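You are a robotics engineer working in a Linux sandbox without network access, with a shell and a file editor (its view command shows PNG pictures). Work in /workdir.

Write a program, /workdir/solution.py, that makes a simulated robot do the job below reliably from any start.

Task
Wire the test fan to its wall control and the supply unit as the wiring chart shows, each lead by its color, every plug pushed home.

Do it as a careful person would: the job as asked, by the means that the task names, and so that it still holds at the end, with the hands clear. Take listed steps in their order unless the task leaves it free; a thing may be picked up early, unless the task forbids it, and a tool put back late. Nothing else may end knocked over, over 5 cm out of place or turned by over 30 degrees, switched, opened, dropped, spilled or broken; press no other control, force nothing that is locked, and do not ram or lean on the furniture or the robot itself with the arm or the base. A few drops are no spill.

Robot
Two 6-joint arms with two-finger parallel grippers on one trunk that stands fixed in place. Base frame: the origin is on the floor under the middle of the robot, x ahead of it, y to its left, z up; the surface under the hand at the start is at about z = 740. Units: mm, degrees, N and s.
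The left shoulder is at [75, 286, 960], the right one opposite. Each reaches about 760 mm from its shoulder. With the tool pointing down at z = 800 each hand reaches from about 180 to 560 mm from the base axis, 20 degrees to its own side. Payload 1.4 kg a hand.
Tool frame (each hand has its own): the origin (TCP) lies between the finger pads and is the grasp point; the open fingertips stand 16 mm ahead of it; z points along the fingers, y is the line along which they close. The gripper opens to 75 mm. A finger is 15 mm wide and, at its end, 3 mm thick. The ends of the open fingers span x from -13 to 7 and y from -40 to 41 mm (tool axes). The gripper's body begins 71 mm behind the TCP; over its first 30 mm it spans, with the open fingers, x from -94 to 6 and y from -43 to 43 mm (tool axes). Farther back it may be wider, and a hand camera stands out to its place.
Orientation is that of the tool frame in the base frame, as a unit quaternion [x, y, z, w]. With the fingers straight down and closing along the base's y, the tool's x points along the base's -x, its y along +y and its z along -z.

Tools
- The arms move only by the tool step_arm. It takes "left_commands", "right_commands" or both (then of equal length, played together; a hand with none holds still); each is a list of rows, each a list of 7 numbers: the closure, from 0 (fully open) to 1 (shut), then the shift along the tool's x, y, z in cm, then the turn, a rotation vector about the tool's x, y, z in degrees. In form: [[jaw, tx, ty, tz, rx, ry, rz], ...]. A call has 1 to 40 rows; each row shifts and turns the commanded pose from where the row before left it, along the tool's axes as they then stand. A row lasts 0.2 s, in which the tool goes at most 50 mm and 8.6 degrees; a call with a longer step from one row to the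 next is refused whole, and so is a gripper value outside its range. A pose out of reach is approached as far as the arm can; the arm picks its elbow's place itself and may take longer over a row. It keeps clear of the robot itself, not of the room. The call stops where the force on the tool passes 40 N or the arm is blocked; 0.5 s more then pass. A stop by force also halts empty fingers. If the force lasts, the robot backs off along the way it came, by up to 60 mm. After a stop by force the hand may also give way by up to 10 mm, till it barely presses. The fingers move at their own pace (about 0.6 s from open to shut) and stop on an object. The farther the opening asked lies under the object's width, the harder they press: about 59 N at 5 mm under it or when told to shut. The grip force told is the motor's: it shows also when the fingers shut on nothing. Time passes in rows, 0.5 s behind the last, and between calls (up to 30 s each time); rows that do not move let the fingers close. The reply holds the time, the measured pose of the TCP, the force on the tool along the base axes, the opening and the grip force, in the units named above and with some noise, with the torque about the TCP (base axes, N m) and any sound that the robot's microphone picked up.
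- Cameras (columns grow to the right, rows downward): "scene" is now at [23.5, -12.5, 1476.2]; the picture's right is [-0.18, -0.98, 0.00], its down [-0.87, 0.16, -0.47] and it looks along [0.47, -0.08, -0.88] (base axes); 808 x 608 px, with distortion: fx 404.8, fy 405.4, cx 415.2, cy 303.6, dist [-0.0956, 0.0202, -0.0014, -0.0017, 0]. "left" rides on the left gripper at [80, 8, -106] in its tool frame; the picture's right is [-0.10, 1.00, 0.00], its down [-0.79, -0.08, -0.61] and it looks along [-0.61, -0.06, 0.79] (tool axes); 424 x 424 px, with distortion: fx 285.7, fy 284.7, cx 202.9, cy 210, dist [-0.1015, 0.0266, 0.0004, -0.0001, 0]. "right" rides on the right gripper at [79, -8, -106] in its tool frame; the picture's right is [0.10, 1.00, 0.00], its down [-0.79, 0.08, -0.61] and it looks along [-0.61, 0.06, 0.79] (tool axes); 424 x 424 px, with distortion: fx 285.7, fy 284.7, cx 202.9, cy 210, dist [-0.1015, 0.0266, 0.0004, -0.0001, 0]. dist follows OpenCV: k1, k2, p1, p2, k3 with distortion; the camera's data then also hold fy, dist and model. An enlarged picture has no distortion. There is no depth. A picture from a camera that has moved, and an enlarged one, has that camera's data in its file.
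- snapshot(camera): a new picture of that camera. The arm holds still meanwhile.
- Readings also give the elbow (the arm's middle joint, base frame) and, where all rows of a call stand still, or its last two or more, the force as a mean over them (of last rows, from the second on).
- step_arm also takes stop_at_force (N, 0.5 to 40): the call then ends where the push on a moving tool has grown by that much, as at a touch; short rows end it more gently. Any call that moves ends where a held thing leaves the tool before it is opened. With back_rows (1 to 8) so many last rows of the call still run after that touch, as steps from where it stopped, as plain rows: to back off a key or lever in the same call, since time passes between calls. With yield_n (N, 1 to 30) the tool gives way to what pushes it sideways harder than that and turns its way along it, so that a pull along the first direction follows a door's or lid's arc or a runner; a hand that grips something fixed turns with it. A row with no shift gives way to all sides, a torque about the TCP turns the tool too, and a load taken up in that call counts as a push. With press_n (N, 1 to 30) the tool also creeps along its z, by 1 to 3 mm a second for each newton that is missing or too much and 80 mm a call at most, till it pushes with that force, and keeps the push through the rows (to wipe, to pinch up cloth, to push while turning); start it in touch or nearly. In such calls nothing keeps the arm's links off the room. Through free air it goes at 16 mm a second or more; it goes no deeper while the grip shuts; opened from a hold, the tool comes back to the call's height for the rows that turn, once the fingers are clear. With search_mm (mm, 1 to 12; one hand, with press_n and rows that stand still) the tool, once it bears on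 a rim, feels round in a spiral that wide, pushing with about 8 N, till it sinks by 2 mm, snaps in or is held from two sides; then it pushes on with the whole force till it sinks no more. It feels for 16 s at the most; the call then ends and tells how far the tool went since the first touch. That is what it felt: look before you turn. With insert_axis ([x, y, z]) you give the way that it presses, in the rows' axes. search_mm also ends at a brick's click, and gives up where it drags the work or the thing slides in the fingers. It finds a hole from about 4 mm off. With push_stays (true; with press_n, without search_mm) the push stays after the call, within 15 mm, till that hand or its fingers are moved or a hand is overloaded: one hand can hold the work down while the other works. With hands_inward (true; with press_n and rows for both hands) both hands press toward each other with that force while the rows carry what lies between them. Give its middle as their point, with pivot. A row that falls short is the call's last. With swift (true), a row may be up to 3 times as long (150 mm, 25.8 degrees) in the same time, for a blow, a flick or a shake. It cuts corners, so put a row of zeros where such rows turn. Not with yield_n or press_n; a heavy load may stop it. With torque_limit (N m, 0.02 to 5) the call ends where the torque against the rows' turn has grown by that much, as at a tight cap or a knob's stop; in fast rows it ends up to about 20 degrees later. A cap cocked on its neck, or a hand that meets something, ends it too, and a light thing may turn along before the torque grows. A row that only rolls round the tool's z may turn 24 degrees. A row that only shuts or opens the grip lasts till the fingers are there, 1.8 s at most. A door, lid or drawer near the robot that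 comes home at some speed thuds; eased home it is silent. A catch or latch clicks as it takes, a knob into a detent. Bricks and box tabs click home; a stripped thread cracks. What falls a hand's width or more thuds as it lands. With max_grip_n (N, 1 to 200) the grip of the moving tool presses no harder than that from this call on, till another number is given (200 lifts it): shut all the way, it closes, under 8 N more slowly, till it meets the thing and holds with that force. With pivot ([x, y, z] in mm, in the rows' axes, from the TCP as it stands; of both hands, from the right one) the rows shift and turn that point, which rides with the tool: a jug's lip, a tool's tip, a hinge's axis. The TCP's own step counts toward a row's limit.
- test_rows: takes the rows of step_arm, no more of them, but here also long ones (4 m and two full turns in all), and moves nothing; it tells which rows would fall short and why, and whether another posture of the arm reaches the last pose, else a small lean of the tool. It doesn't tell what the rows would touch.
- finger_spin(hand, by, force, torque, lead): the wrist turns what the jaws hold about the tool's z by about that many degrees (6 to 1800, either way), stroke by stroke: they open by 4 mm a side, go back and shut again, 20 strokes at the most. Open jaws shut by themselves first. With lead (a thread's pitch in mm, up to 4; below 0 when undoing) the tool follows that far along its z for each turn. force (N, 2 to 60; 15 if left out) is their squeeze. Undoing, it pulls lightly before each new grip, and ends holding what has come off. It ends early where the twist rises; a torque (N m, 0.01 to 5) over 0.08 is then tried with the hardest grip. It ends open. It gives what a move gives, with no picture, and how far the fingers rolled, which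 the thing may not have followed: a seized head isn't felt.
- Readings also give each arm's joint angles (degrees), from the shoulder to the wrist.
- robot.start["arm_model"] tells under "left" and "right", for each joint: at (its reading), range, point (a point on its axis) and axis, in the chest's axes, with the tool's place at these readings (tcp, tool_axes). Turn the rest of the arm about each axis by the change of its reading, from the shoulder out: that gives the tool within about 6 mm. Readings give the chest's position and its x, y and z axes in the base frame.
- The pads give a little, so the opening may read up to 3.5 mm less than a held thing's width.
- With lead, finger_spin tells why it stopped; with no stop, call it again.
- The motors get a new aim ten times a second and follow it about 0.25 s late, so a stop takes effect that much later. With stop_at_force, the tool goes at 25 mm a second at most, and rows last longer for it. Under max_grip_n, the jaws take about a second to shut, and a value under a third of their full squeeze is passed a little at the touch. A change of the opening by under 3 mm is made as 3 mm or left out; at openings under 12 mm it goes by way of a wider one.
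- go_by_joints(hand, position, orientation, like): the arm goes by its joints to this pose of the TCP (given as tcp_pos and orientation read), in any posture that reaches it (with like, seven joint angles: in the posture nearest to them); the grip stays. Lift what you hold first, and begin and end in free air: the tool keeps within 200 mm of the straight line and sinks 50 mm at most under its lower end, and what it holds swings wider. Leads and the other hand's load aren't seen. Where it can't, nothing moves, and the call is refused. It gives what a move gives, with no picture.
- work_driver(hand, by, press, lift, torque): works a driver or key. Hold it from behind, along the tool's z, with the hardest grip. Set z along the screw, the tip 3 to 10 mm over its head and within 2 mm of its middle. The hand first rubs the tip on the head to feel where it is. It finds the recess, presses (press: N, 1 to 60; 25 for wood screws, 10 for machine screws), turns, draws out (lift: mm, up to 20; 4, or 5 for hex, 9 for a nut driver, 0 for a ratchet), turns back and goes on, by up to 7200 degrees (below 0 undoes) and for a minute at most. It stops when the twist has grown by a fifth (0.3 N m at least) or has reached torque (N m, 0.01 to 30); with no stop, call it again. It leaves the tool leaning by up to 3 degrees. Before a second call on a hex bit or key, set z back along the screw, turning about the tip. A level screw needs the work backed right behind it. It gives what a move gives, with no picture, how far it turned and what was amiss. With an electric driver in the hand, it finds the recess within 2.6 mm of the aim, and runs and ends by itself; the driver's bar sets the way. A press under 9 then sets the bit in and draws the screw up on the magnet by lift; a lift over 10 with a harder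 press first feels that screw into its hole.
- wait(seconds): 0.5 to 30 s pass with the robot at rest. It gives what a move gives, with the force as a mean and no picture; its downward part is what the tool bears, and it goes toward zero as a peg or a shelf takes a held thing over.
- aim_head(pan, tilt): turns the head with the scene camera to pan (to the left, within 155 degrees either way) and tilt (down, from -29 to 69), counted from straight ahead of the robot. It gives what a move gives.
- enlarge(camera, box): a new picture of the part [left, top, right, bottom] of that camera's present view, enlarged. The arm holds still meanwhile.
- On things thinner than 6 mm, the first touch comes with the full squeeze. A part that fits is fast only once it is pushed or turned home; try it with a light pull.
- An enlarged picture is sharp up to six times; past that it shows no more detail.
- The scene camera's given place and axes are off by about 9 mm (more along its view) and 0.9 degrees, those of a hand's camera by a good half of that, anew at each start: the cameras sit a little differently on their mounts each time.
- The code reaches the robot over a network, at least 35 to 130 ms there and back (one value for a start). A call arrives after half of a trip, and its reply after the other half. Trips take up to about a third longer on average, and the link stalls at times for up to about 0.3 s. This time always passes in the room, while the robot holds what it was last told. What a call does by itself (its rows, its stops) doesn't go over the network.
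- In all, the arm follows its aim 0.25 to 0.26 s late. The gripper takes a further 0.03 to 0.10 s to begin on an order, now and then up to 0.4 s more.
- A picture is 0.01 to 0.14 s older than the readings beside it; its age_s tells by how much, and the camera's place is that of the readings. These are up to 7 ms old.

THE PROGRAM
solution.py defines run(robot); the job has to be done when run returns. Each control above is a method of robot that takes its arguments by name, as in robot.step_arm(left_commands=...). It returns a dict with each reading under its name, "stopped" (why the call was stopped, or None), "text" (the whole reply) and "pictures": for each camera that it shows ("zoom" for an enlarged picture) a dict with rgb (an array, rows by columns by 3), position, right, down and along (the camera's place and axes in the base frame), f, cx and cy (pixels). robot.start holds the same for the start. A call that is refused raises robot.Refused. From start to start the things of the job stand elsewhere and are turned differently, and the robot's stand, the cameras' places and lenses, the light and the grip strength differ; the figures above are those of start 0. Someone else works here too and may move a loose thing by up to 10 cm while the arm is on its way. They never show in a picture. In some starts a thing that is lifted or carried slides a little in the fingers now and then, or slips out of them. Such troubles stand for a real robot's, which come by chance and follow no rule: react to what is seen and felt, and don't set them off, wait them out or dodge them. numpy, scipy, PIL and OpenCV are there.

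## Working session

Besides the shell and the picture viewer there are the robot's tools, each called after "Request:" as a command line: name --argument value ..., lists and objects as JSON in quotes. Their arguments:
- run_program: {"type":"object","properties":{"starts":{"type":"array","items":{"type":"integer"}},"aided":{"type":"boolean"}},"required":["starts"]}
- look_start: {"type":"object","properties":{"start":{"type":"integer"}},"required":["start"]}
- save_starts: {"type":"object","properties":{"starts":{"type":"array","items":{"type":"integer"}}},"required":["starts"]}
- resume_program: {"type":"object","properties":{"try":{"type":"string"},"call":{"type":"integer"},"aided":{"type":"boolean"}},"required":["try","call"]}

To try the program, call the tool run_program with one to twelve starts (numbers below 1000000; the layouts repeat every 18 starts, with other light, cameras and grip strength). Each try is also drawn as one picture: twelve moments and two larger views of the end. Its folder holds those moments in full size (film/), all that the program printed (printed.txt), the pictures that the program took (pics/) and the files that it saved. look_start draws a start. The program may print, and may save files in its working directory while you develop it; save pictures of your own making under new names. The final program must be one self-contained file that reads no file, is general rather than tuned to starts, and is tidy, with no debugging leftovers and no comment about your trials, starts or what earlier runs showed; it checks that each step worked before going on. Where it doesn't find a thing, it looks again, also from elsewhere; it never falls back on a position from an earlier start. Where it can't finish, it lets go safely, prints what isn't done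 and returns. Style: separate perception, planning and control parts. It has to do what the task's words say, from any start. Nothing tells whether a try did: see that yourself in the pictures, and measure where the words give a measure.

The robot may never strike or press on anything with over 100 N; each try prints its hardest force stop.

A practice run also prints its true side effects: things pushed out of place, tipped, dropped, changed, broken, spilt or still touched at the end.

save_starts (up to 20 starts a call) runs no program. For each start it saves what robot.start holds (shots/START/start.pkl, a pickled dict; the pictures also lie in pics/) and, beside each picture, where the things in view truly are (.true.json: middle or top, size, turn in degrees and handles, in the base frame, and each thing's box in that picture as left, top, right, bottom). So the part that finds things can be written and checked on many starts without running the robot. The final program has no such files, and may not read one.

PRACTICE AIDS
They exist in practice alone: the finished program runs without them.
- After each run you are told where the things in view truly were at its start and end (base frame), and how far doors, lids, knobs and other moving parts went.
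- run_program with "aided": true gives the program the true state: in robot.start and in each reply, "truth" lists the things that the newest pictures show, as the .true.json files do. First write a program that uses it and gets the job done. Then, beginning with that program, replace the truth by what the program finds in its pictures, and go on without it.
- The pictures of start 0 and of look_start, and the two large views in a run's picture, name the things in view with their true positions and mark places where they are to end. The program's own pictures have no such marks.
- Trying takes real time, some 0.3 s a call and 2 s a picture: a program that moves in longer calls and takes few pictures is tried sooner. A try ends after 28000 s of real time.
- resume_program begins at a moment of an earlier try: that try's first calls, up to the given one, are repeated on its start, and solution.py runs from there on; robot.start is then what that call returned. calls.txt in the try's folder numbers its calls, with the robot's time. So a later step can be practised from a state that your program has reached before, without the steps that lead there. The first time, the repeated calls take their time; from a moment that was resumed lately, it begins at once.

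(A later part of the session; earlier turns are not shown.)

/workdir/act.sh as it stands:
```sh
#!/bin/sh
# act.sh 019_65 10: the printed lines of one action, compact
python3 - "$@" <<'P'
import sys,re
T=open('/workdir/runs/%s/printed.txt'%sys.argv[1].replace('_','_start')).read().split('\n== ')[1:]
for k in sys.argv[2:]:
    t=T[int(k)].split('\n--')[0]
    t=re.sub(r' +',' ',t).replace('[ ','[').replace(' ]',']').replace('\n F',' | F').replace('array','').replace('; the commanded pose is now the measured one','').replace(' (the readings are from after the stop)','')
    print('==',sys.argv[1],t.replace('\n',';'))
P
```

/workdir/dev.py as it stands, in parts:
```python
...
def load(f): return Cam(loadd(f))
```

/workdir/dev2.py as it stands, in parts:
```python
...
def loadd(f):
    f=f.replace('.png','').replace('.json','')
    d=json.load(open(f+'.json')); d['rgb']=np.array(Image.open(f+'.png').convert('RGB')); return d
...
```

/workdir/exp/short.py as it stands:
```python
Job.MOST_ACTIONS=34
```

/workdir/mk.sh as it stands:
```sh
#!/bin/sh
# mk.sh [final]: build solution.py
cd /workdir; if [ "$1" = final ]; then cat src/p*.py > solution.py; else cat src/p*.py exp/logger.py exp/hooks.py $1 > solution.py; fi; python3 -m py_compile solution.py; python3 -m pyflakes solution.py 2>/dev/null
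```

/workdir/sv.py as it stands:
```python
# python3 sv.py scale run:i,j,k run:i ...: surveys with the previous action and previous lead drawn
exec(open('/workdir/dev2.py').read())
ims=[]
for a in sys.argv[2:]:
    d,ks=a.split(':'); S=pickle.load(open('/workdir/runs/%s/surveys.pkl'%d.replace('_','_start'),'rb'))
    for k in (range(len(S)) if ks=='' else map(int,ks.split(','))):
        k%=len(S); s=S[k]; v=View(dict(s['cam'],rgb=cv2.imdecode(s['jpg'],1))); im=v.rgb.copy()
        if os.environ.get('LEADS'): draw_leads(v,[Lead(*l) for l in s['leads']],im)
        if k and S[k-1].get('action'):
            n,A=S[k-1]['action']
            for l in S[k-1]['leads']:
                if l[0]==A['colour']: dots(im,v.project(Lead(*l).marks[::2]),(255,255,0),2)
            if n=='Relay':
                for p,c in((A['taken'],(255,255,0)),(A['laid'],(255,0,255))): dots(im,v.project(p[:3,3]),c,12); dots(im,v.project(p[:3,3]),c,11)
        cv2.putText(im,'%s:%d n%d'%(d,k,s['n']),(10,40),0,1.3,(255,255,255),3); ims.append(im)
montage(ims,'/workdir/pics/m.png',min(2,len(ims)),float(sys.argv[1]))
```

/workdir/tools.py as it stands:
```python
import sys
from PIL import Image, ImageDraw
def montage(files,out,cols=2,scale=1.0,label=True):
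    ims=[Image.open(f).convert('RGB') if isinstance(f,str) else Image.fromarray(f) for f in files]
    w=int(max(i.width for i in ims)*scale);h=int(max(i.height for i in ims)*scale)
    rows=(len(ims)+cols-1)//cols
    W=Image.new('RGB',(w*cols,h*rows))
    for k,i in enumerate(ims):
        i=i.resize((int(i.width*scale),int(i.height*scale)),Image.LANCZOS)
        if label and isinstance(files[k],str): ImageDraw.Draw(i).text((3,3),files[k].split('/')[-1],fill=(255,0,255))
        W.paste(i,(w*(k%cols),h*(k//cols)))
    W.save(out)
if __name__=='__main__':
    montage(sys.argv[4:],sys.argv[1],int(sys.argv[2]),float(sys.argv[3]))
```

Request:
run_program --starts '[181,184,165,164,167,168,169,171,173,175,176,177]' --aided true

```text
start 181: the program ran to its end; ended at 934 s after 890 calls; force stops 0; side effects: none; picture: runs/025_start181/film.png
truly, at the start (base frame, mm): green test lead middle [292.0, -128.0, 742.0]; green lead plug middle [264.0, 201.0, 746.0], turned -173.0 degrees; green lead plug middle [320.0, -458.0, 746.0], turned -170.0 degrees; white test lead middle [338.0, -72.0, 742.0]; white lead plug middle [315.0, 218.0, 746.0], turned -24.0 degrees; white lead plug middle [364.0, -362.0, 746.0], turned -168.0 degrees; red test lead middle [361.0, 69.0, 743.0]; red lead plug middle [449.0, 284.0, 746.0], turned 175.0 degrees; red lead plug middle [194.0, -78.0, 717.0], turned 9.0 degrees; black test lead middle [366.0, -203.0, 746.0]; black lead plug middle [256.0, -35.0, 752.0], turned -175.0 degrees; black lead plug middle [479.0, -369.0, 746.0], turned 34.0 degrees; blue test lead middle [435.0, -24.0, 744.0]; blue lead plug middle [365.0, 163.0, 746.0], turned -159.0 degrees; blue lead plug middle [462.0, -221.0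, 746.0], turned 1.0 degrees; wiring chart middle [672.0, -13.0, 873.0], turned -91.0 degrees
truly, at the end (base frame, mm): green test lead middle [358.0, -55.0, 758.0]; green lead plug middle [483.0, 185.0, 785.0], turned 91.0 degrees; green lead plug middle [483.0, -285.0, 785.0], turned 89.0 degrees; white test lead middle [362.0, -44.0, 761.0]; white lead plug middle [483.0, 145.0, 785.0], turned -92.0 degrees; white lead plug middle [483.0, -205.0, 785.0], turned -88.0 degrees; red test lead middle [369.0, -126.0, 766.0]; red lead plug middle [483.0, -25.0, 785.0], turned -90.0 degrees; red lead plug middle [483.0, -245.0, 785.0], turned -90.0 degrees; black test lead middle [380.0, 42.0, 763.0]; black lead plug middle [483.0, 105.0, 785.0], turned 90.0 degrees; black lead plug middle [483.0, 15.0, 785.0], turned 89.0 degrees; blue test lead middle [377.0, -108.0, 763.0]; blue lead plug middle [483.0, -65.0, 785.0], turned 95.0 degrees; blue lead plug middle [483.0, -165.0, 785.0], turned -89.0 degrees

start 184: the program ran to its end; ended at 1149 s after 1128 calls; force stops 0; side effects: none; picture: runs/025_start184/film.png
truly, at the start (base frame, mm): green test lead middle [376.0, -298.0, 742.0]; green lead plug middle [623.0, -77.0, 746.0], turned -49.0 degrees; white test lead middle [457.0, -199.0, 744.0]; white lead plug middle [684.0, -18.0, 746.0], turned 127.0 degrees; white lead plug middle [218.0, -361.0, 746.0], turned -53.0 degrees; red test lead middle [358.0, -235.0, 745.0]; red lead plug middle [545.0, -88.0, 746.0], turned -61.0 degrees; red lead plug middle [206.0, -419.0, 746.0], turned 143.0 degrees; black test lead middle [360.0, -379.0, 743.0]; black lead plug middle [537.0, -288.0, 746.0], turned -67.0 degrees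; black lead plug middle [201.0, -499.0, 746.0], turned 126.0 degrees; blue test lead middle [501.0, -285.0, 743.0]; blue lead plug middle [643.0, -145.0, 746.0], turned 143.0 degrees; blue lead plug middle [369.0, -435.0, 746.0], turned -147.0 degrees
truly, at the end (base frame, mm): green test lead middle [394.0, -271.0, 754.0]; green lead plug middle [649.0, -175.0, 785.0], turned -136.0 degrees; green lead plug middle [317.0, -508.0, 785.0], turned -134.0 degrees; white test lead middle [404.0, -244.0, 760.0]; white lead plug middle [621.0, -204.0, 785.0], turned -135.0 degrees; white lead plug middle [373.0, -451.0, 785.0], turned -135.0 degrees; red test lead middle [341.0, -317.0, 765.0]; red lead plug middle [501.0, -324.0, 785.0], turned -132.0 degrees; red lead plug middle [345.0, -479.0, 785.0], turned 51.0 degrees; black test lead middle [489.0, -211.0, 763.0]; black lead plug middle [529.0, -295.0, 785.0], turned 59.0 degrees; black lead plug middle [592.0, -232.0, 785.0], turned 45.0 degrees; blue test lead middle [399.0, -304.0, 764.0]; blue lead plug middle [472.0, -352.0, 785.0], turned 43.0 degrees; blue lead plug middle [401.0, -423.0, 785.0], turned -135.0 degrees

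start 165: the program ran to its end; ended at 993 s after 927 calls; force stops 1, the hardest at 40 N; side effects: none; picture: runs/025_start165/film.png
truly, at the start (base frame, mm): green test lead middle [324.0, 12.0, 742.0]; green lead plug middle [264.0, 333.0, 746.0], turned -171.0 degrees; green lead plug middle [388.0, -309.0, 746.0], turned -167.0 degrees; white test lead middle [317.0, 52.0, 743.0]; white lead plug middle [318.0, 342.0, 746.0], turned -180.0 degrees; white lead plug middle [303.0, -238.0, 746.0], turned -2.0 degrees; red test lead middle [358.0, 78.0, 743.0]; red lead plug middle [354.0, 316.0, 746.0], turned 179.0 degrees; red lead plug middle [335.0, -159.0, 746.0], turned -7.0 degrees; black test lead middle [427.0, -25.0, 743.0]; black lead plug middle [388.0, 172.0, 746.0], turned 6.0 degrees; black lead plug middle [467.0, -222.0, 746.0], turned 5.0 degrees; blue test lead middle [457.0, 81.0, 743.0]; blue lead plug middle [427.0, 279.0, 746.0], turned -164.0 degrees; blue lead plug middle [486.0, -118.0, 746.0], turned 2.0 degrees; wiring chart middle [680.0, 141.0, 873.0], turned -96.0 degrees
truly, at the end (base frame, mm): green test lead middle [361.0, 38.0, 760.0]; green lead plug middle [483.0, 285.0, 785.0], turned 90.0 degrees; green lead plug middle [483.0, -185.0, 785.0], turned 90.0 degrees; white test lead middle [360.0, 77.0, 762.0]; white lead plug middle [483.0, 245.0, 785.0], turned 90.0 degrees; white lead plug middle [483.0, -105.0, 785.0], turned 89.0 degrees; red test lead middle [367.0, -31.0, 762.0]; red lead plug middle [483.0, 75.0, 785.0], turned -105.0 degrees; red lead plug middle [483.0, -145.0, 785.0], turned -89.0 degrees; black test lead middle [389.0, 180.0, 762.0]; black lead plug middle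 [483.0, 115.0, 785.0], turned -93.0 degrees; black lead plug middle [483.0, 205.0, 785.0], turned 90.0 degrees; blue test lead middle [376.0, -6.0, 766.0]; blue lead plug middle [483.0, 35.0, 785.0], turned 90.0 degrees; blue lead plug middle [483.0, -65.0, 785.0], turned -79.0 degrees

start 164: the program ran to its end; ended at 1082 s after 965 calls; force stops 1, the hardest at 40 N; side effects: wi red lead a on the floor; wi red lead b on the floor; picture: runs/025_start164/film.png
truly, at the start (base frame, mm): green test lead middle [284.0, -27.0, 742.0]; green lead plug middle [265.0, 303.0, 746.0], turned -175.0 degrees; green lead plug middle [302.0, -358.0, 746.0], turned -174.0 degrees; white test lead middle [345.0, -13.0, 742.0]; white lead plug middle [323.0, 277.0, 746.0], turned -160.0 degrees; white lead plug middle [368.0, -303.0, 746.0], turned -172.0 degrees; red test lead middle [427.0, 134.0, 743.0]; red lead plug middle [388.0, 371.0, 746.0], turned 4.0 degrees; red lead plug middle [467.0, -104.0, 746.0], turned -160.0 degrees; black test lead middle [383.0, -7.0, 743.0]; black lead plug middle [400.0, 194.0, 746.0], turned -10.0 degrees; black lead plug middle [367.0, -207.0, 746.0], turned -10.0 degrees; blue test lead middle [479.0, 186.0, 743.0]; blue lead plug middle [478.0, 387.0, 746.0], turned -172.0 degrees; blue lead plug middle [478.0, -15.0, 746.0], turned -6.0 degrees; wiring chart middle [686.0, -16.0, 873.0], turned -86.0 degrees
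truly, at the end (base frame, mm): green test lead middle [358.0, 52.0, 759.0]; green lead plug middle [483.0, 285.0, 784.0], turned 90.0 degrees; green lead plug middle [483.0, -185.0, 785.0], turned 90.0 degrees; white test lead middle [359.0, 70.0, 761.0]; white lead plug middle [483.0, 245.0, 785.0], turned -89.0 degrees; white lead plug middle [483.0, -105.0, 785.0], turned -90.0 degrees; black test lead middle [387.0, 175.0, 766.0]; black lead plug middle [483.0, 115.0, 785.0], turned -93.0 degrees; black lead plug middle [483.0, 205.0, 785.0], turned -89.0 degrees; blue test lead middle [382.0, -6.0, 773.0]; blue lead plug middle [483.0, -65.0, 785.0], turned 89.0 degrees; blue lead plug middle [483.0, 35.0, 785.0], turned 89.0 degrees

start 167: the program ran to its end; ended at 1134 s after 1044 calls; force stops 3, the hardest at 40 N; side effects: none; picture: runs/025_start167/film.png
truly, at the start (base frame, mm): green test lead middle [413.0, 7.0, 742.0]; green lead plug middle [399.0, 335.0, 746.0], turned -179.0 degrees; green lead plug middle [438.0, -320.0, 746.0], turned -177.0 degrees; white test lead middle [367.0, 9.0, 742.0]; white lead plug middle [364.0, 300.0, 746.0], turned -160.0 degrees; white lead plug middle [372.0, -282.0, 746.0], turned -177.0 degrees; red test lead middle [422.0, 73.0, 746.0]; red lead plug middle [464.0, 311.0, 746.0], turned -7.0 degrees; red lead plug middle [393.0, -166.0, 746.0], turned 178.0 degrees; black test lead middle [473.0, -99.0, 743.0]; black lead plug middle [398.0, 87.0, 746.0], turned 78.0 degrees; black lead plug middle [530.0, -291.0, 746.0], turned 11.0 degrees; blue test lead middle [510.0, 118.0, 743.0]; blue lead plug middle [496.0, 319.0, 746.0], turned -168.0 degrees; blue lead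 plug middle [523.0, -82.0, 746.0], turned -2.0 degrees
truly, at the end (base frame, mm): green test lead middle [412.0, 5.0, 756.0]; green lead plug middle [533.0, 235.0, 785.0], turned 91.0 degrees; green lead plug middle [533.0, -234.0, 785.0], turned 89.0 degrees; white test lead middle [407.0, 18.0, 760.0]; white lead plug middle [533.0, 195.0, 785.0], turned 90.0 degrees; white lead plug middle [533.0, -155.0, 785.0], turned 90.0 degrees; red test lead middle [416.0, -79.0, 765.0]; red lead plug middle [533.0, 25.0, 785.0], turned -91.0 degrees; red lead plug middle [533.0, -195.0, 785.0], turned -89.0 degrees; black test lead middle [449.0, 151.0, 769.0]; black lead plug middle [533.0, 65.0, 785.0], turned 92.0 degrees; black lead plug middle [533.0, 155.0, 785.0], turned 90.0 degrees; blue test lead middle [427.0, -74.0, 764.0]; blue lead plug middle [533.0, -15.0, 785.0], turned 91.0 degrees; blue lead plug middle [533.0, -115.0, 785.0], turned -89.0 degrees

start 168: the program ran to its end; ended at 1291 s after 1221 calls; force stops 0; side effects: none; picture: runs/025_start168/film.png
truly, at the start (base frame, mm): green test lead middle [328.0, -42.0, 742.0]; green lead plug middle [283.0, 286.0, 746.0], turned -170.0 degrees; green lead plug middle [372.0, -370.0, 746.0], turned -169.0 degrees; white test lead middle [420.0, 36.0, 743.0]; white lead plug middle [389.0, 321.0, 746.0], turned 1.0 degrees; white lead plug middle [476.0, -247.0, 746.0], turned -179.0 degrees; red test lead middle [382.0, 18.0, 744.0]; red lead plug middle [354.0, 250.0, 746.0], turned -1.0 degrees; red lead plug middle [484.0, -193.0, 747.0], turned -174.0 degrees; black test lead middle [449.0, -26.0, 743.0]; black lead plug middle [479.0, 171.0, 746.0],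 turned -3.0 degrees; black lead plug middle [415.0, -221.0, 746.0], turned -7.0 degrees; blue test lead middle [433.0, 183.0, 745.0]; blue lead plug middle [471.0, 379.0, 746.0], turned 174.0 degrees; blue lead plug middle [352.0, 1.0, 746.0], turned -26.0 degrees; wiring chart middle [686.0, 5.0, 873.0], turned -86.0 degrees
truly, at the end (base frame, mm): green test lead middle [359.0, 43.0, 758.0]; green lead plug middle [483.0, 285.0, 785.0], turned 90.0 degrees; green lead plug middle [483.0, -185.0, 785.0], turned 90.0 degrees; white test lead middle [366.0, 46.0, 759.0]; white lead plug middle [483.0, 245.0, 785.0], turned 91.0 degrees; white lead plug middle [483.0, -105.0, 785.0], turned -88.0 degrees; red test lead middle [369.0, -17.0, 762.0]; red lead plug middle [483.0, 75.0, 785.0], turned 88.0 degrees; red lead plug middle [483.0, -145.0, 785.0], turned 90.0 degrees; black test lead middle [388.0, 127.0, 762.0]; black lead plug middle [483.0, 205.0, 785.0], turned 90.0 degrees; black lead plug middle [483.0, 115.0, 785.0], turned 90.0 degrees; blue test lead middle [378.0, 3.0, 765.0]; blue lead plug middle [483.0, 35.0, 785.0], turned 90.0 degrees; blue lead plug middle [483.0, -65.0, 785.0], turned 87.0 degrees

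start 169: the program ran to its end; ended at 750 s after 753 calls; force stops 0; side effects: none; picture: runs/025_start169/film.png
truly, at the start (base frame, mm): green test lead middle [335.0, -98.0, 742.0]; green lead plug middle [272.0, 224.0, 746.0], turned -167.0 degrees; green lead plug middle [406.0, -420.0, 746.0], turned -164.0 degrees; white test lead middle [359.0, -73.0, 743.0]; white lead plug middle [386.0, 214.0, 746.0], turned 173.0 degrees; white lead plug middle [311.0, -357.0, 746.0], turned -10.0 degrees; red test lead middle [333.0, 3.0, 744.0]; red lead plug middle [306.0, 239.0, 746.0], turned 15.0 degrees; red lead plug middle [353.0, -234.0, 746.0], turned -180.0 degrees; black test lead middle [402.0, -124.0, 746.0]; black lead plug middle [443.0, 70.0, 746.0], turned 175.0 degrees; black lead plug middle [308.0, -299.0, 746.0], turned -34.0 degrees; blue test lead middle [433.0, -99.0, 745.0]; blue lead plug middle [413.0, 101.0, 746.0], turned 4.0 degrees; blue lead plug middle [458.0, -299.0, 746.0], turned -172.0 degrees; teal t-shirt middle [560.0, 679.0, 742.0], its own corners (two of the hem, then the upper outer ends) [[377.0, 419.0, 742.0], [742.0, 420.0, 743.0], [834.0, 806.0, 743.0], [285.0, 806.0, 743.0]], the middle of its top edge [560.0, 903.0, 742.0], 100% lying open
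truly, at the end (base frame, mm): green test lead middle [360.0, -57.0, 760.0]; green lead plug middle [483.0, 185.0, 785.0], turned -91.0 degrees; green lead plug middle [483.0, -284.0, 785.0], turned 88.0 degrees; white test lead middle [362.0, -38.0, 758.0]; white lead plug middle [483.0, 145.0, 785.0], turned -92.0 degrees; white lead plug middle [483.0, -205.0, 785.0], turned -89.0 degrees; red test lead middle [371.0, -133.0, 764.0]; red lead plug middle [483.0, -25.0, 785.0], turned 91.0 degrees; red lead plug middle [483.0, -245.0, 785.0], turned -89.0 degrees; black test lead middle [377.0, 58.0, 766.0]; black lead plug middle [483.0, 105.0, 785.0], turned -90.0 degrees; black lead plug middle [483.0, 15.0, 785.0], turned -90.0 degrees; blue test lead middle [376.0, -106.0, 765.0]; blue lead plug middle [483.0, -65.0, 785.0], turned 91.0 degrees; blue lead plug middle [483.0, -165.0, 785.0], turned -88.0 degrees

start 171: the program ran to its end; ended at 1007 s after 980 calls; force stops 2, the hardest at 40 N; side effects: none; picture: runs/025_start171/film.png
truly, at the start (base frame, mm): green test lead middle [371.0, -153.0, 743.0]; green lead plug middle [438.0, 161.0, 746.0], turned 7.0 degrees; green lead plug middle [330.0, -475.0, 746.0], turned -179.0 degrees; white test lead middle [389.0, -99.0, 742.0]; white lead plug middle [371.0, 190.0, 746.0], turned -163.0 degrees; white lead plug middle [409.0, -388.0, 746.0], turned -174.0 degrees; red test lead middle [511.0, 16.0, 743.0]; red lead plug middle [474.0, 254.0, 746.0], turned 7.0 degrees; red lead plug middle [536.0, -224.0, 746.0], turned -173.0 degrees; black test lead middle [494.0, -220.0, 743.0]; black lead plug middle [449.0, -24.0, 746.0], turned -163.0 degrees; black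 lead plug middle [539.0, -416.0, 746.0], turned 9.0 degrees; blue test lead middle [487.0, -153.0, 746.0]; blue lead plug middle [384.0, 8.0, 747.0], turned -139.0 degrees; blue lead plug middle [513.0, -347.0, 746.0], turned 6.0 degrees
truly, at the end (base frame, mm): green test lead middle [413.0, -101.0, 758.0]; green lead plug middle [533.0, 135.0, 785.0], turned -91.0 degrees; green lead plug middle [533.0, -334.0, 785.0], turned 88.0 degrees; white test lead middle [414.0, -89.0, 758.0]; white lead plug middle [533.0, 95.0, 785.0], turned -91.0 degrees; white lead plug middle [533.0, -255.0, 785.0], turned -89.0 degrees; red test lead middle [433.0, -148.0, 765.0]; red lead plug middle [533.0, -75.0, 785.0], turned 90.0 degrees; red lead plug middle [533.0, -294.0, 785.0], turned -90.0 degrees; black test lead middle [442.0, 1.0, 765.0]; black lead plug middle [533.0, -35.0, 785.0], turned 91.0 degrees; black lead plug middle [533.0, 55.0, 785.0], turned 91.0 degrees; blue test lead middle [427.0, -167.0, 762.0]; blue lead plug middle [533.0, -115.0, 785.0], turned 91.0 degrees; blue lead plug middle [533.0, -215.0, 785.0], turned -89.0 degrees

start 173: the program ran to its end; ended at 1323 s after 1224 calls; force stops 5, the hardest at 40 N; side effects: none; picture: runs/025_start173/film.png
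truly, at the start (base frame, mm): green test lead middle [425.0, 55.0, 743.0]; green lead plug middle [430.0, 382.0, 746.0], turned -3.0 degrees; green lead plug middle [415.0, -271.0, 746.0], turned 172.0 degrees; white test lead middle [362.0, 37.0, 742.0]; white lead plug middle [359.0, 328.0, 746.0], turned -158.0 degrees; white lead plug middle [366.0, -254.0, 746.0], turned -177.0 degrees; red test lead middle [424.0, 56.0, 743.0]; red lead plug middle [444.0, 293.0, 746.0], turned -6.0 degrees; red lead plug middle [399.0, -180.0, 746.0], turned 0.0 degrees; black test lead middle [486.0, -7.0, 745.0]; black lead plug middle [453.0, 191.0, 746.0], turned 10.0 degrees; black lead plug middle [518.0, -204.0, 746.0], turned -170.0 degrees; blue test lead middle [502.0, -1.0, 745.0]; blue lead plug middle [490.0, 198.0, 746.0], turned 13.0 degrees; blue lead plug middle [490.0, -200.0, 747.0], turned 165.0 degrees
truly, at the end (base frame, mm): green test lead middle [414.0, 57.0, 756.0]; green lead plug middle [533.0, 285.0, 785.0], turned 90.0 degrees; green lead plug middle [533.0, -184.0, 785.0], turned 88.0 degrees; white test lead middle [408.0, 69.0, 760.0]; white lead plug middle [533.0, 245.0, 785.0], turned -91.0 degrees; white lead plug middle [533.0, -105.0, 785.0], turned -90.0 degrees; red test lead middle [422.0, -26.0, 758.0]; red lead plug middle [533.0, 75.0, 785.0], turned 93.0 degrees; red lead plug middle [533.0, -145.0, 785.0], turned 68.0 degrees; black test lead middle [463.0, 112.0, 774.0]; black lead plug middle [533.0, 205.0, 785.0], turned -91.0 degrees; black lead plug middle [533.0, 115.0, 785.0], turned 91.0 degrees; blue test lead middle [429.0, -2.0, 763.0]; blue lead plug middle [533.0, 35.0, 785.0], turned -91.0 degrees; blue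 lead plug middle [533.0, -65.0, 785.0], turned -90.0 degrees

start 175: the program ran to its end; ended at 849 s after 847 calls; force stops 0; side effects: none; picture: runs/025_start175/film.png
truly, at the start (base frame, mm): green test lead middle [258.0, 56.0, 742.0]; green lead plug middle [258.0, 387.0, 746.0], turned -179.0 degrees; green lead plug middle [258.0, -275.0, 746.0], turned -168.0 degrees; white test lead middle [332.0, 98.0, 744.0]; white lead plug middle [332.0, 380.0, 746.0], turned -8.0 degrees; white lead plug middle [468.0, -111.0, 747.0], turned -119.0 degrees; red test lead middle [372.0, 197.0, 743.0]; red lead plug middle [395.0, 437.0, 746.0], turned -6.0 degrees; red lead plug middle [355.0, -43.0, 746.0], turned 180.0 degrees; black test lead middle [369.0, -17.0, 743.0]; black lead plug middle [388.0, 184.0, 746.0], turned -14.0 degrees; black lead plug middle [348.0, -217.0, 746.0], turned -23.0 degrees; blue test lead middle [451.0, 61.0, 743.0]; blue lead plug middle [463.0, 262.0, 746.0], turned 178.0 degrees; blue lead plug middle [440.0, -140.0, 746.0], turned -2.0 degrees; wiring chart middle [699.0, 112.0, 873.0], turned -100.0 degrees
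truly, at the end (base frame, mm): green test lead middle [359.0, 43.0, 758.0]; green lead plug middle [483.0, 284.0, 785.0], turned 92.0 degrees; green lead plug middle [483.0, -185.0, 785.0], turned -90.0 degrees; white test lead middle [372.0, 60.0, 764.0]; white lead plug middle [483.0, 245.0, 785.0], turned 90.0 degrees; white lead plug middle [483.0, -105.0, 785.0], turned 90.0 degrees; red test lead middle [371.0, -18.0, 761.0]; red lead plug middle [483.0, 75.0, 785.0], turned -91.0 degrees; red lead plug middle [483.0, -145.0, 785.0], turned -89.0 degrees; black test lead middle [392.0, 125.0, 763.0]; black lead plug middle [483.0, 205.0, 785.0], turned 91.0 degrees; black lead plug middle [483.0, 115.0, 785.0], turned 90.0 degrees; blue test lead middle [382.0, -33.0, 764.0]; blue lead plug middle [483.0, 35.0, 785.0], turned 94.0 degrees; blue lead plug middle [483.0, -65.0, 785.0], turned 89.0 degrees

start 176: the program ran to its end; ended at 1000 s after 945 calls; force stops 1, the hardest at 40 N; side effects: none; picture: runs/025_start176/film.png
truly, at the start (base frame, mm): green test lead middle [332.0, 56.0, 742.0]; green lead plug middle [326.0, 387.0, 746.0], turned -173.0 degrees; green lead plug middle [341.0, -275.0, 746.0], turned 177.0 degrees; white test lead middle [359.0, 39.0, 744.0]; white lead plug middle [424.0, 321.0, 746.0], turned 175.0 degrees; white lead plug middle [299.0, -242.0, 746.0], turned -1.0 degrees; red test lead middle [300.0, 79.0, 743.0]; red lead plug middle [295.0, 319.0, 746.0], turned -81.0 degrees; red lead plug middle [291.0, -162.0, 746.0], turned -164.0 degrees; black test lead middle [398.0, 3.0, 743.0]; black lead plug middle [350.0, 197.0, 746.0], turned 6.0 degrees; black lead plug middle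 [430.0, -195.0, 746.0], turned 3.0 degrees; blue test lead middle [395.0, 14.0, 744.0]; blue lead plug middle [427.0, 212.0, 746.0], turned 177.0 degrees; blue lead plug middle [352.0, -182.0, 746.0], turned -8.0 degrees; wiring chart middle [638.0, 44.0, 873.0], turned -94.0 degrees
truly, at the end (base frame, mm): green test lead middle [320.0, 57.0, 756.0]; green lead plug middle [433.0, 285.0, 785.0], turned 90.0 degrees; green lead plug middle [433.0, -185.0, 785.0], turned 89.0 degrees; white test lead middle [312.0, 70.0, 760.0]; white lead plug middle [433.0, 245.0, 785.0], turned -90.0 degrees; white lead plug middle [433.0, -105.0, 785.0], turned 91.0 degrees; red test lead middle [323.0, -19.0, 760.0]; red lead plug middle [433.0, 75.0, 785.0], turned -94.0 degrees; red lead plug middle [433.0, -145.0, 785.0], turned 89.0 degrees; black test lead middle [330.0, 140.0, 764.0]; black lead plug middle [433.0, 205.0, 785.0], turned 90.0 degrees; black lead plug middle [433.0, 115.0, 785.0], turned 90.0 degrees; blue test lead middle [333.0, -28.0, 772.0]; blue lead plug middle [433.0, -65.0, 785.0], turned 91.0 degrees; blue lead plug middle [433.0, 35.0, 785.0], turned 88.0 degrees

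start 177: the program ran to its end; ended at 939 s after 888 calls; force stops 1, the hardest at 40 N; side effects: none; picture: runs/025_start177/film.png
truly, at the start (base frame, mm): green test lead middle [338.0, -42.0, 742.0]; green lead plug middle [400.0, 282.0, 746.0], turned 170.0 degrees; green lead plug middle [274.0, -366.0, 746.0], turned 176.0 degrees; white test lead middle [308.0, 6.0, 743.0]; white lead plug middle [353.0, 290.0, 746.0], turned 178.0 degrees; white lead plug middle [326.0, -270.0, 746.0], turned 40.0 degrees; red test lead middle [418.0, -37.0, 745.0]; red lead plug middle [333.0, 184.0, 747.0], turned -149.0 degrees; red lead plug middle [461.0, -274.0, 746.0], turned 10.0 degrees; black test lead middle [393.0, -92.0, 743.0]; black lead plug middle [374.0, 108.0, 746.0], turned 4.0 degrees; black lead plug middle [415.0, -292.0, 746.0], turned -174.0 degrees; blue test lead middle [477.0, 104.0, 743.0]; blue lead plug middle [508.0, 302.0, 746.0], turned -163.0 degrees; blue lead plug middle [453.0, -96.0, 746.0], turned -128.0 degrees; wiring chart middle [677.0, -83.0, 873.0], turned -83.0 degrees
truly, at the end (base frame, mm): green test lead middle [358.0, -52.0, 759.0]; green lead plug middle [483.0, 185.0, 785.0], turned 91.0 degrees; green lead plug middle [483.0, -284.0, 785.0], turned 89.0 degrees; white test lead middle [357.0, -32.0, 761.0]; white lead plug middle [483.0, 145.0, 785.0], turned -90.0 degrees; white lead plug middle [483.0, -205.0, 785.0], turned -89.0 degrees; red test lead middle [371.0, -128.0, 771.0]; red lead plug middle [483.0, -25.0, 785.0], turned 92.0 degrees; red lead plug middle [483.0, -245.0, 785.0], turned -90.0 degrees; black test lead middle [379.0, 45.0, 764.0]; black lead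 plug middle [483.0, 105.0, 785.0], turned 90.0 degrees; black lead plug middle [483.0, 15.0, 785.0], turned 89.0 degrees; blue test lead middle [377.0, -122.0, 763.0]; blue lead plug middle [483.0, -65.0, 785.0], turned 91.0 degrees; blue lead plug middle [483.0, -165.0, 785.0], turned -88.0 degrees
```

```bash
cd /workdir; python3 sm.py 025 | sed 's/<[a-z]* force on the tool passed[^>]*>/<40N>/g; s/ [0-9]*N [0-9]*N ok/ ok/g' | cut -c1-1500
```

```text
## 025_start164 | 0/31 ~l-blue | 1/59 ~l-blue | 2/89 ~l-blue | 3/118 ~l-blue | 4/144 l5 ok | 5/216 l6 ok | 6/285 ~l-black | 7/313 r3 NOT 15.4 | 8/384 [{3: 0.5}]Hr3 NOT 11.2 | 9/421 ~r-black | 10/451 ~r-black | 11/481 l2 ok | 12/548 ~r-red | 13/577 ~r-red | 14/605 [no-red]r7 ok | 15/675 [no-red]~l-white | 16/702 [no-red]r1 18N <40N> ok | 17/767 [no-red]r9 ok | 18/839 [no-red]~l-green | 19/870 [no-red]l0 ok <Giving up: no way shows to get at the remaining plugs>
## 025_start165 | 0/31 ~l-blue | 1/63 ~l-blue | 2/92 l6 ok | 3/153 ~r-blue | 4/185 ~l-blue | 5/214 r5 ok | 6/296 r3 ok | 7/367 r2 22N <40N> ok | 8/440 ~r-red | 9/471 r4 ok | 10/540 r8 ok | 11/608 l1 ok | 12/685 l7 ok | 13/767 r9 ok | 14/834 ~l-green | 15/861 l0 ok <All ten plugs are home>
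## 025_start167 | 0/31 ~r-blue | 1/60 l6 18N <40N> ok | 2/128 [blue:333S?]~l-blue | 3/155 r5 <40N> NOT 10.3 | 4/238 [{5: 2.0}]Hl5 ok | 5/272 ~r-black | 6/300 ~r-black | 7/328 ~r-black | 8/356 r3 ok | 9/422 ~r-black | 10/449 ~r-black | 11/479 ~r-black | 12/508 l2 ok | 13/587 l4 ok | 14/659 r8 ok | 15/726 l1 ok | 16/798 l7 <40N> NOT 10.9 | 17/871 [{7: 2.0}]Hr7 ok | 18/902 l0 ok | 19/977 r9 ok <All ten plugs are home>
## 025_start168 | 0/31 ~l-blue | 1/59 ~l-blue | 2/88 l6 ok | 3/155 ~r-blue | 4/185 r5 ok | 5/254 l3 ok | 6/316 ~l-black | 7/346 [black:352S?]~r-black <UNSEEN> | 8/359 [black:352S?]~r-black <fingers missed the black lead> | 9/380 [black:351S?]~r-black | 10/410 ~l-black | 11/440 r2 <pin isn't in the hole> <pin isn't in the hole> <pin isn't in the hole> <black plug doesn't go into its socket> | 12/642 l2 <pin isn't in the hole> <left arm was blocked> NOT 11.5 | 13/775 [{2: 2.5}]Hl2 ok | 14/802 l8 ok | 15/868 r4 ok | 16/930 ~r-white | 17/961 l7 ok | 18/1021 l1 ok | 19/1086 r9 ok | 20/1157 l0 ok <All ten plugs are home>
## 025_start169 | 0/31 r5 ok | 1/105 r6 ok | 2/180 ~r-black <While carrying a lead: the cord has come taut> | 3/210 r2 ok | 4/276 l3 ok | 5/334 r4 ok | 6/418 r8 ok | 7/486 r7 ok | 8/551 r1 ok | 9/616 r0 ok | 10/681 r9 ok <All ten plugs are home>
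## 025_start171 | 0/31 [black:362p?]~l-blue | 1/62 l6 18N <40N> ok | 2/126 r5 ok | 3/201 ~r-black | 4/232 ~r-black | 5/264 r3 ok | 6/338 r2 ok | 7/406 ~l-red | 8/438 ~l-red | 9/470 ~l-red | 10/503 l4 ok | 11/569 ~r-red | 12/602 r8 ok | 13/658 r7 ok | 14/725 r1 18N <40N> ok | 15/807 ~l-green | 16/836 r0 ok | 17/900 r9 ok <All ten plugs are home>
## 025_start173 | 0/32 ~r-blue | 1/60 r5 22N <40N> ok | 2/138 ~l-blue | 3/164 ~r-blue | 4/194 ~r-black <UNSEEN> | 5/206 ~r-black | 6/236 l2 <40N> NOT 8.2 | 7/319 [{2: 3.5}]Hr2 ok | 8/354 ~r-black | 9/386 ~r-blue | 10/417 [black:317S?]~l-black | 11/451 [black:277S?]l6 ok | 12/521 [black:290S?]~l-black | 13/551 ~l-black | 14/580 ~l-red | 15/610 r4 ok | 16/690 l8 18N <40N> ok | 17/764 r3 ok | 18/844 l1 <UNSEEN> | 19/855 l7 22N <40N> ok | 20/934 l1 ok | 21/1002 l0 ok | 22/1077 ~r-green | 23/1108 r9 <right arm was blocked> NOT 9.3 | 24/1191 [{9: 4.0}]Hl9 18N <40N> ok <All ten plugs are home>
## 025_start175 | 0/31 l6 ok | 1/97 l5 ok | 2/163 l3 ok | 3/228 l2 ok | 4/303 l4 ok | 5/366 l8 ok | 6/438 l1 ok | 7/501 ~r-white | 8/531 ~r-white | 9/563 ~r-white | 10/595 l7 ok | 11/651 ~r-green | 12/679 l9 ok | 13/745 ~l-green | 14/772 l0 ok <All ten plugs are home>
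## 025_start176 | 0/31 ~l-blue | 1/62 l5 ok | 2/122 l6 ok | 3/190 ~r-black | 4/220 r3 <fingers don't get down beside the black plug> | 5/262 ~l-black | 6/289 r3 ok | 7/363 r2 ok | 8/432 ~l-red | 9/459 r4 ok | 10/525 ~r-red | 11/555 ~r-red | 12/585 l8 ok | 13/656 l7 ok | 14/724 l1 24N <40N> ok | 15/798 l0 ok | 16/876 l9 ok <All ten plugs are home>
## 025_start177 | 0/31 ~l-blue | 1/61 ~r-blue | 2/90 l6 20N <40N> ok | 3/158 r5 ok | 4/226 ~l-black | 5/255 r3 ok | 6/317 r2 ok | 7/381 ~r-red | 8/413 r8 ok | 9/473 ~r-red | 10/505 ~r-red | 11/535 r4 ok | 12/606 l7 ok | 13/665 r1 ok | 14/731 l0 ok | 15/796 ~r-green | 16/824 r9 ok <All ten plugs are home>
## 025_start181 | 0/31 [red:406p?]~l-black | 1/58 [red:382p?]~l-red | 2/86 ~r-red | 3/115 ~r-blue | 4/144 r5 ok | 5/206 r6 ok | 6/274 ~r-black | 7/304 r3 ok | 8/378 r2 ok | 9/439 l8 ok | 10/509 r4 <no plug shows between the fingers> | 11/528 r4 ok | 12/589 r1 ok | 13/661 r7 ok | 14/726 r9 ok | 15/797 ~l-green | 16/825 r0 ok <All ten plugs are home>
## 025_start184 | 0/22 ~r-black | 1/51 ~r-black | 2/78 r3 ok | 3/144 ~r-black | 4/171 r2 ok | 5/245 ~r-blue | 6/275 r5 ok | 7/353 [blue:340S?]~r-blue <While carrying a lead: the cord has come taut> | 8/385 ~r-blue | 9/414 ~r-blue | 10/442 r6 ok | 11/506 ~r-red | 12/534 r4 ok | 13/605 r8 ok | 14/678 ~r-white | 15/709 ~r-white | 16/739 r7 ok | 17/827 r1 ok | 18/907 ~r-green | 19/937 r0 ok | 20/1025 [green:557S?]~r-green | 21/1053 r9 ok <All ten plugs are home>
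```

```bash
cd /workdir && LEADS=1 python3 sv.py 0.55 025_164:0,6,9,12,13,14; ./act.sh 025_164 12; ./act.sh 025_164 13; ./act.sh 025_164 7 | cut -c1-1500
```

```text
== 025_164 548 t655 Relay right red at [-74. -307.] op 17 lean [-15. 0.] by [-103. 80.] yaw -25; 551 sight_leads [0. 0. 0.]; 553 sight_leads [-1. 1.5 0.]; 560 touch z 0.3 lag -7.4; width 2.5; 561 learn 12 [4.4 0.4 -0.6] [0. 0. 0.]; gaps - - -2.0 -2.0 - -1.5 -2.0 - - -
== 025_164 577 t696 Relay right red at [-165. -256.] op 17 lean [0. 0.] by [-75. -40.] yaw -0; 580 sight_leads [-1.5 -3. 0.]; 582 sight_leads [-0.5 -0.5 0.]; 588 touch z 1.2 lag -6.3; width 2.0; 589 learn 12 [3.7 4.7 -1.] [0. 0. 0.]; gaps - - -2.0 -2.0 - -1.5 -2.0 - - -
== 025_164 313 t389 PlugIn right black ->3 roll 0 from [-31. -89.] 56; 316 sight (([6.7, 3.9, 0.]), ([0., 0., 1.])); 318 sight (([5.2, 8.7, 0.]), ([0., 0., -0.])); 322 touch z 2.4 lag -8.3; 323 in hand [2.5 0.1 0.1] [-0. 2.5 0.3]; width 10.4; 324 learn 4 [-3.9 0.4 -3.1] [0. 0. 0.]; 330 learn 0.5 [0.2 -0.1 0.3] [0.2 -0.5 0.1]; 331 in hand [5.9 0.2 -1.2] [-0. 2.4 0.9]; 333 in hand [5. 0.1 -1.] [0. 2.3 0.9]; 334 d -17.5 [0.6 1.4] rear [-0.1 5.1] lag 1; 336 d -15.9 [1.4 -0.9] rear [0.8 2.6] lag 2; 338 d -12.1 [0. -0.2] rear [-0.4 2.4] lag 2; 340 d -8.0 [0.4 0.4] rear [0.1 2.2] lag 1; 342 d -6.1 [-0.3 -0.] rear [-0.5 1.3] lag 2; 344 d -3.4 [0.9 -0.] rear [0.7 0.7] lag 1; 346 d -1.7 [-0. 0.] rear [-0.1 0.4] lag 2; 348 d 1.5 [0.2 0.6] rear [0.3 0.4] lag 1; 350 d 3.7 [0.1 0.] rear [0.3 -0.7] lag 1; 352 d 5.3 [0.5 0.3] rear [0.7 -0.8] lag 1; 354 d 5.8 [0.4 0.7] rear [0.4 -0.4] lag 3; 356 d 6.5 [0.4 0.9] rear [0.4 -0.3] lag 4; 358 d 6.7 [0.4 0.9] rear [0.3 -0.3] lag 6 | F [9. 0. 0.] ; 360 d 9.0 [0.2 1.8] rear [0.5 -0.3] lag 48 | F [12. 0. 0.] ; 362 d 10.2 [0. 1.9] rear [0.3 -0.1] lag 68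 | F [15. 0. 0.] ; 364 d 10.7 [0. 2.] rear [0.2 -0.] lag 84 | F [18. 0. 0.] ; 366 d 11.0 [0. 2.2] rear [0.1 0.1] lag 99 | F [20. 0. 0.] ; 368 d 13.8 [-0.2 2.7] rear [0.1 0.1] lag 106 | F [22. 0. 0.] ; 370 d 15.6 [-0.3 3.2] rear [0.1 0.3] lag 115; 373 d 15.4 [-0.5 3.4] rear [-0.2 0.6] lag 2; LEFT 3 NOT snapped 15.4; gaps - - - -1.5 - -1.5 -2.0 - - -
```

View /workdir/pics/m.png

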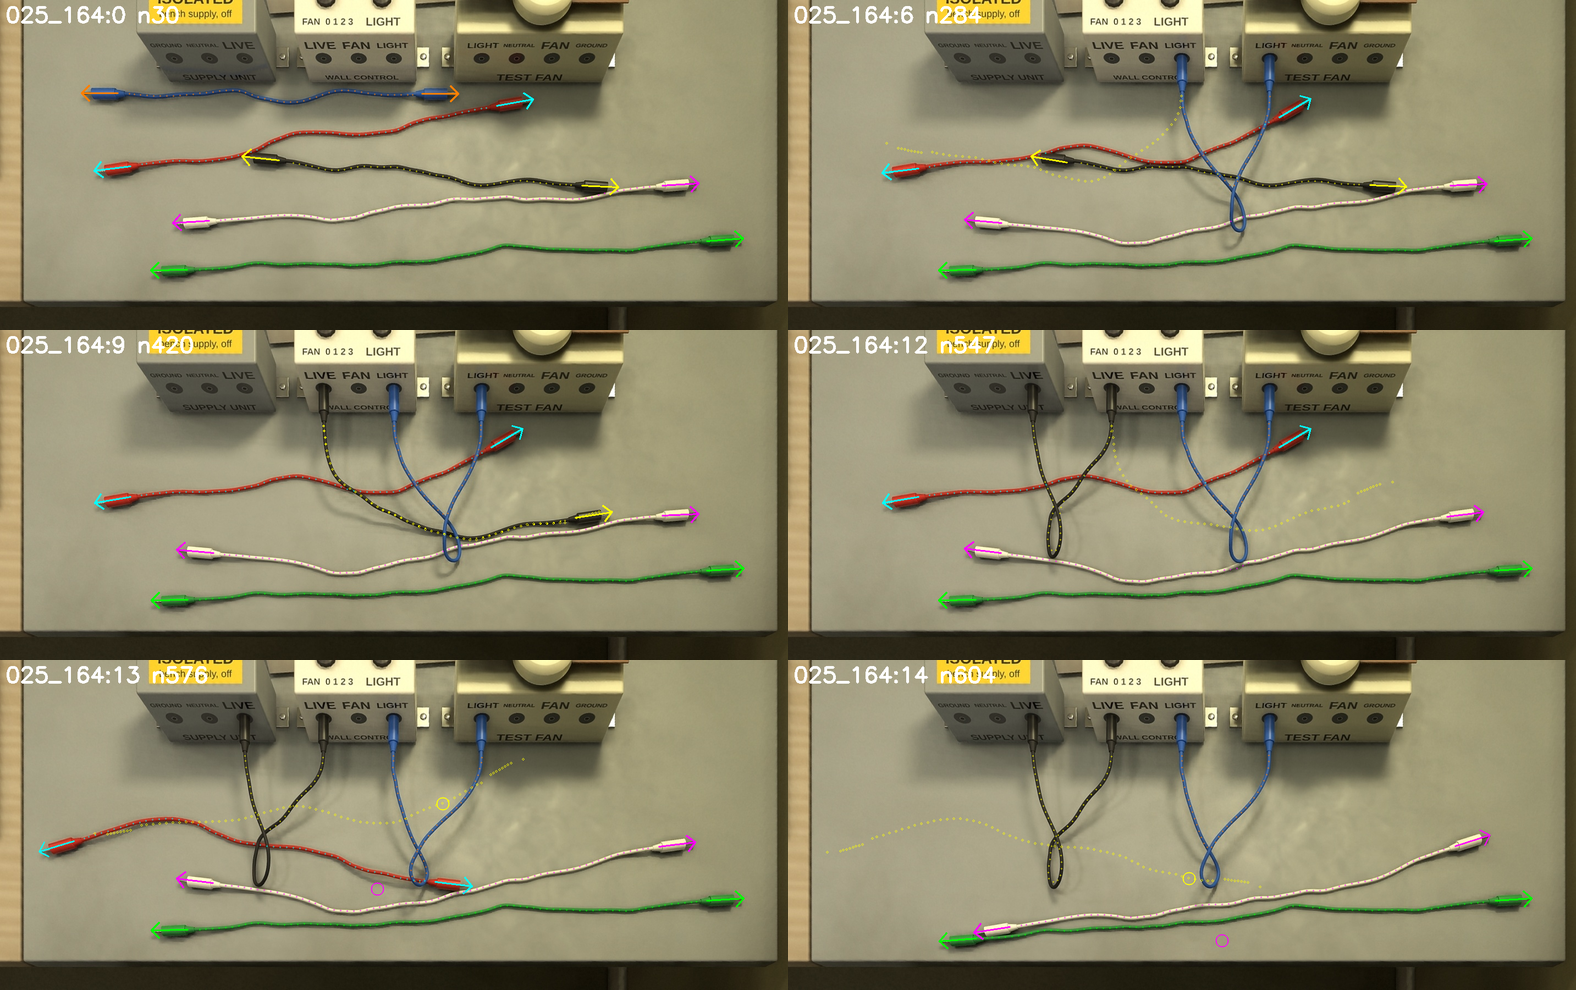

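```bash
cd /workdir && sed -n 586,606p runs/025_start164/calls.txt | cut -c1-200; cat exp/resume.py
```

```text
586 720.1 s step_arm
587 720.9 s step_arm
588 721.8 s step_arm
589 722.9 s step_arm
590 724.3 s step_arm
591 725.5 s step_arm
592 726.5 s step_arm
593 727.7 s step_arm
594 728.5 s step_arm
595 729.3 s step_arm
596 730.3 s step_arm
597 731.8 s step_arm
598 736.0 s step_arm
599 736.2 s enlarge
600 736.4 s enlarge
601 736.7 s enlarge
602 737.0 s enlarge
603 737.1 s enlarge
604 737.2 s enlarge
605 746.5 s test_rows
606 750.9 s step_arm

Job.MOST_ACTIONS=8
_run2=run
def run(robot):
    import ast
    class R:
        Refused=robot.Refused
        def __getattr__(s,n): return getattr(robot,n)
    r=R(); r.start=dict(robot.wait(seconds=.5)); r.start['arm_model']=_MODEL
    r.start['pictures']={h:robot.snapshot(camera=h)['pictures'][h] for h in HANDS}
    _wrap(Job,'__init__',after=lambda x,j,*a:j.snapped.update(range(10)))
    _run2(r)
```

```bash
cd /workdir && python3 - <<'E'
import pickle
L=pickle.load(open('runs/025_start164/log.pkl','rb'))
for i in range(588,598): r=L[i][1]['right_commands']; print(i+1,len(r),round(r[0][0],2),L[i][2]['right_tcp_pos'],L[i][2]['right_width'],L[i][2].get('heard'))
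for i in range(598,606): print(i+1,L[i][2].get('heard'))
open('solution.py','w').write('''A=%r
def run(robot):
    def look(): robot.enlarge(camera='scene',box=%r); robot.snapshot(camera='right')
    look()
    for rows in A[:2]: robot.step_arm(right_commands=rows); look()
    for k in range(0,len(A[2]),4): robot.step_arm(right_commands=A[2][k:k+4]); look()
'''%([L[i][1]['right_commands'] for i in (595,596,597)],L[602][1]['box']))
E
```

```text
589 2 1.0 [327.5, 34.5, 757.3] 2.0 None
590 4 1.0 [326.2, 31.5, 787.4] 2.0 None
591 3 1.0 [277.9, 8.2, 801.6] 2.0 None
592 2 1.0 [242.7, -7.7, 810.7] 2.0 None
593 3 1.0 [242.9, -6.7, 774.3] 2.0 None
594 1 1.0 [242.4, -7.4, 764.5] 2.0 None
595 1 1.0 [241.9, -7.4, 761.8] 2.0 None
596 2 0.77 [242.3, -6.2, 761.6] 16.9 None
597 4 0.77 [232.5, -11.0, 814.9] 16.9 None
598 18 0.77 [380.2, -299.2, 1207.3] 16.9 thud, thud
599 None
600 None
601 None
602 None
603 None
604 None
605 None
606 None
```

Request:
resume_program --try "025_start164" --call 595

```text
start 164: the program ran to its end; ended at 740 s after 23 calls; force stops 0; side effects: wi red lead a on the floor; wi red lead b on the floor; picture: runs/026_start164/film.png
truly, at the start (base frame, mm): green test lead middle [284.0, -27.0, 742.0]; green lead plug middle [265.0, 303.0, 746.0], turned -175.0 degrees; green lead plug middle [302.0, -358.0, 746.0], turned -174.0 degrees; white test lead middle [345.0, -13.0, 742.0]; white lead plug middle [323.0, 277.0, 746.0], turned -160.0 degrees; white lead plug middle [368.0, -303.0, 746.0], turned -172.0 degrees; red test lead middle [427.0, 134.0, 743.0]; red lead plug middle [388.0, 371.0, 746.0], turned 4.0 degrees; red lead plug middle [467.0, -104.0, 746.0], turned -160.0 degrees; black test lead middle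 [383.0, -7.0, 743.0]; black lead plug middle [400.0, 194.0, 746.0], turned -10.0 degrees; black lead plug middle [367.0, -207.0, 746.0], turned -10.0 degrees; blue test lead middle [479.0, 186.0, 743.0]; blue lead plug middle [478.0, 387.0, 746.0], turned -172.0 degrees; blue lead plug middle [478.0, -15.0, 746.0], turned -6.0 degrees; wiring chart middle [686.0, -16.0, 873.0], turned -86.0 degrees
truly, at the end (base frame, mm): green test lead middle [282.0, -27.0, 742.0]; green lead plug middle [258.0, 303.0, 746.0], turned -178.0 degrees; green lead plug middle [302.0, -358.0, 746.0], turned -8.0 degrees; white test lead middle [306.0, -28.0, 742.0]; white lead plug middle [268.0, 260.0, 746.0], turned 7.0 degrees; white lead plug middle [373.0, -310.0, 746.0], turned -157.0 degrees; red test lead middle [182.0, 406.0, 5.0]; red lead plug middle [-20.0, 314.0, 6.0], turned 92.0 degrees; red lead plug middle [261.0, 600.0, 6.0], turned 15.0 degrees; black test lead middle [385.0, 176.0, 768.0]; black lead plug middle [483.0, 115.0, 785.0], turned -94.0 degrees; black lead plug middle [483.0, 205.0, 785.0], turned -89.0 degrees; blue test lead middle [382.0, -5.0, 773.0]; blue lead plug middle [483.0, -65.0, 785.0], turned 89.0 degrees; blue lead plug middle [483.0, 35.0, 785.0], turned 89.0 degrees
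```

```bash
cd /workdir; ./mk.sh exp/short.py; python3 - <<'E'
exec(open('/workdir/dev2.py').read())
fs=[f for f in sorted(glob.glob('/workdir/runs/026_start164/pics/*.png'),key=lambda f:int(os.path.basename(f).split('_')[0])) if '/000_' not in f]; print([os.path.basename(f) for f in fs])
z=[f for f in fs if 'right' not in f]; r=[f for f in fs if 'right' in f]
ims=[np.hstack([cv2.resize(loadd(a)['rgb'],(564,424)),loadd(b)['rgb']]) for a,b in list(zip(z,r))[:6]]
montage(ims,'/workdir/pics/m.png',2,.85)
E
```

```text
['645_zoom.png', '646_right.png', '648_zoom.png', '649_right.png', '651_zoom.png', '652_right.png', '654_zoom.png', '655_right.png', '657_zoom.png', '658_right.png', '660_zoom.png', '661_right.png', '663_zoom.png', '664_right.png', '666_zoom.png', '667_right.png']
```

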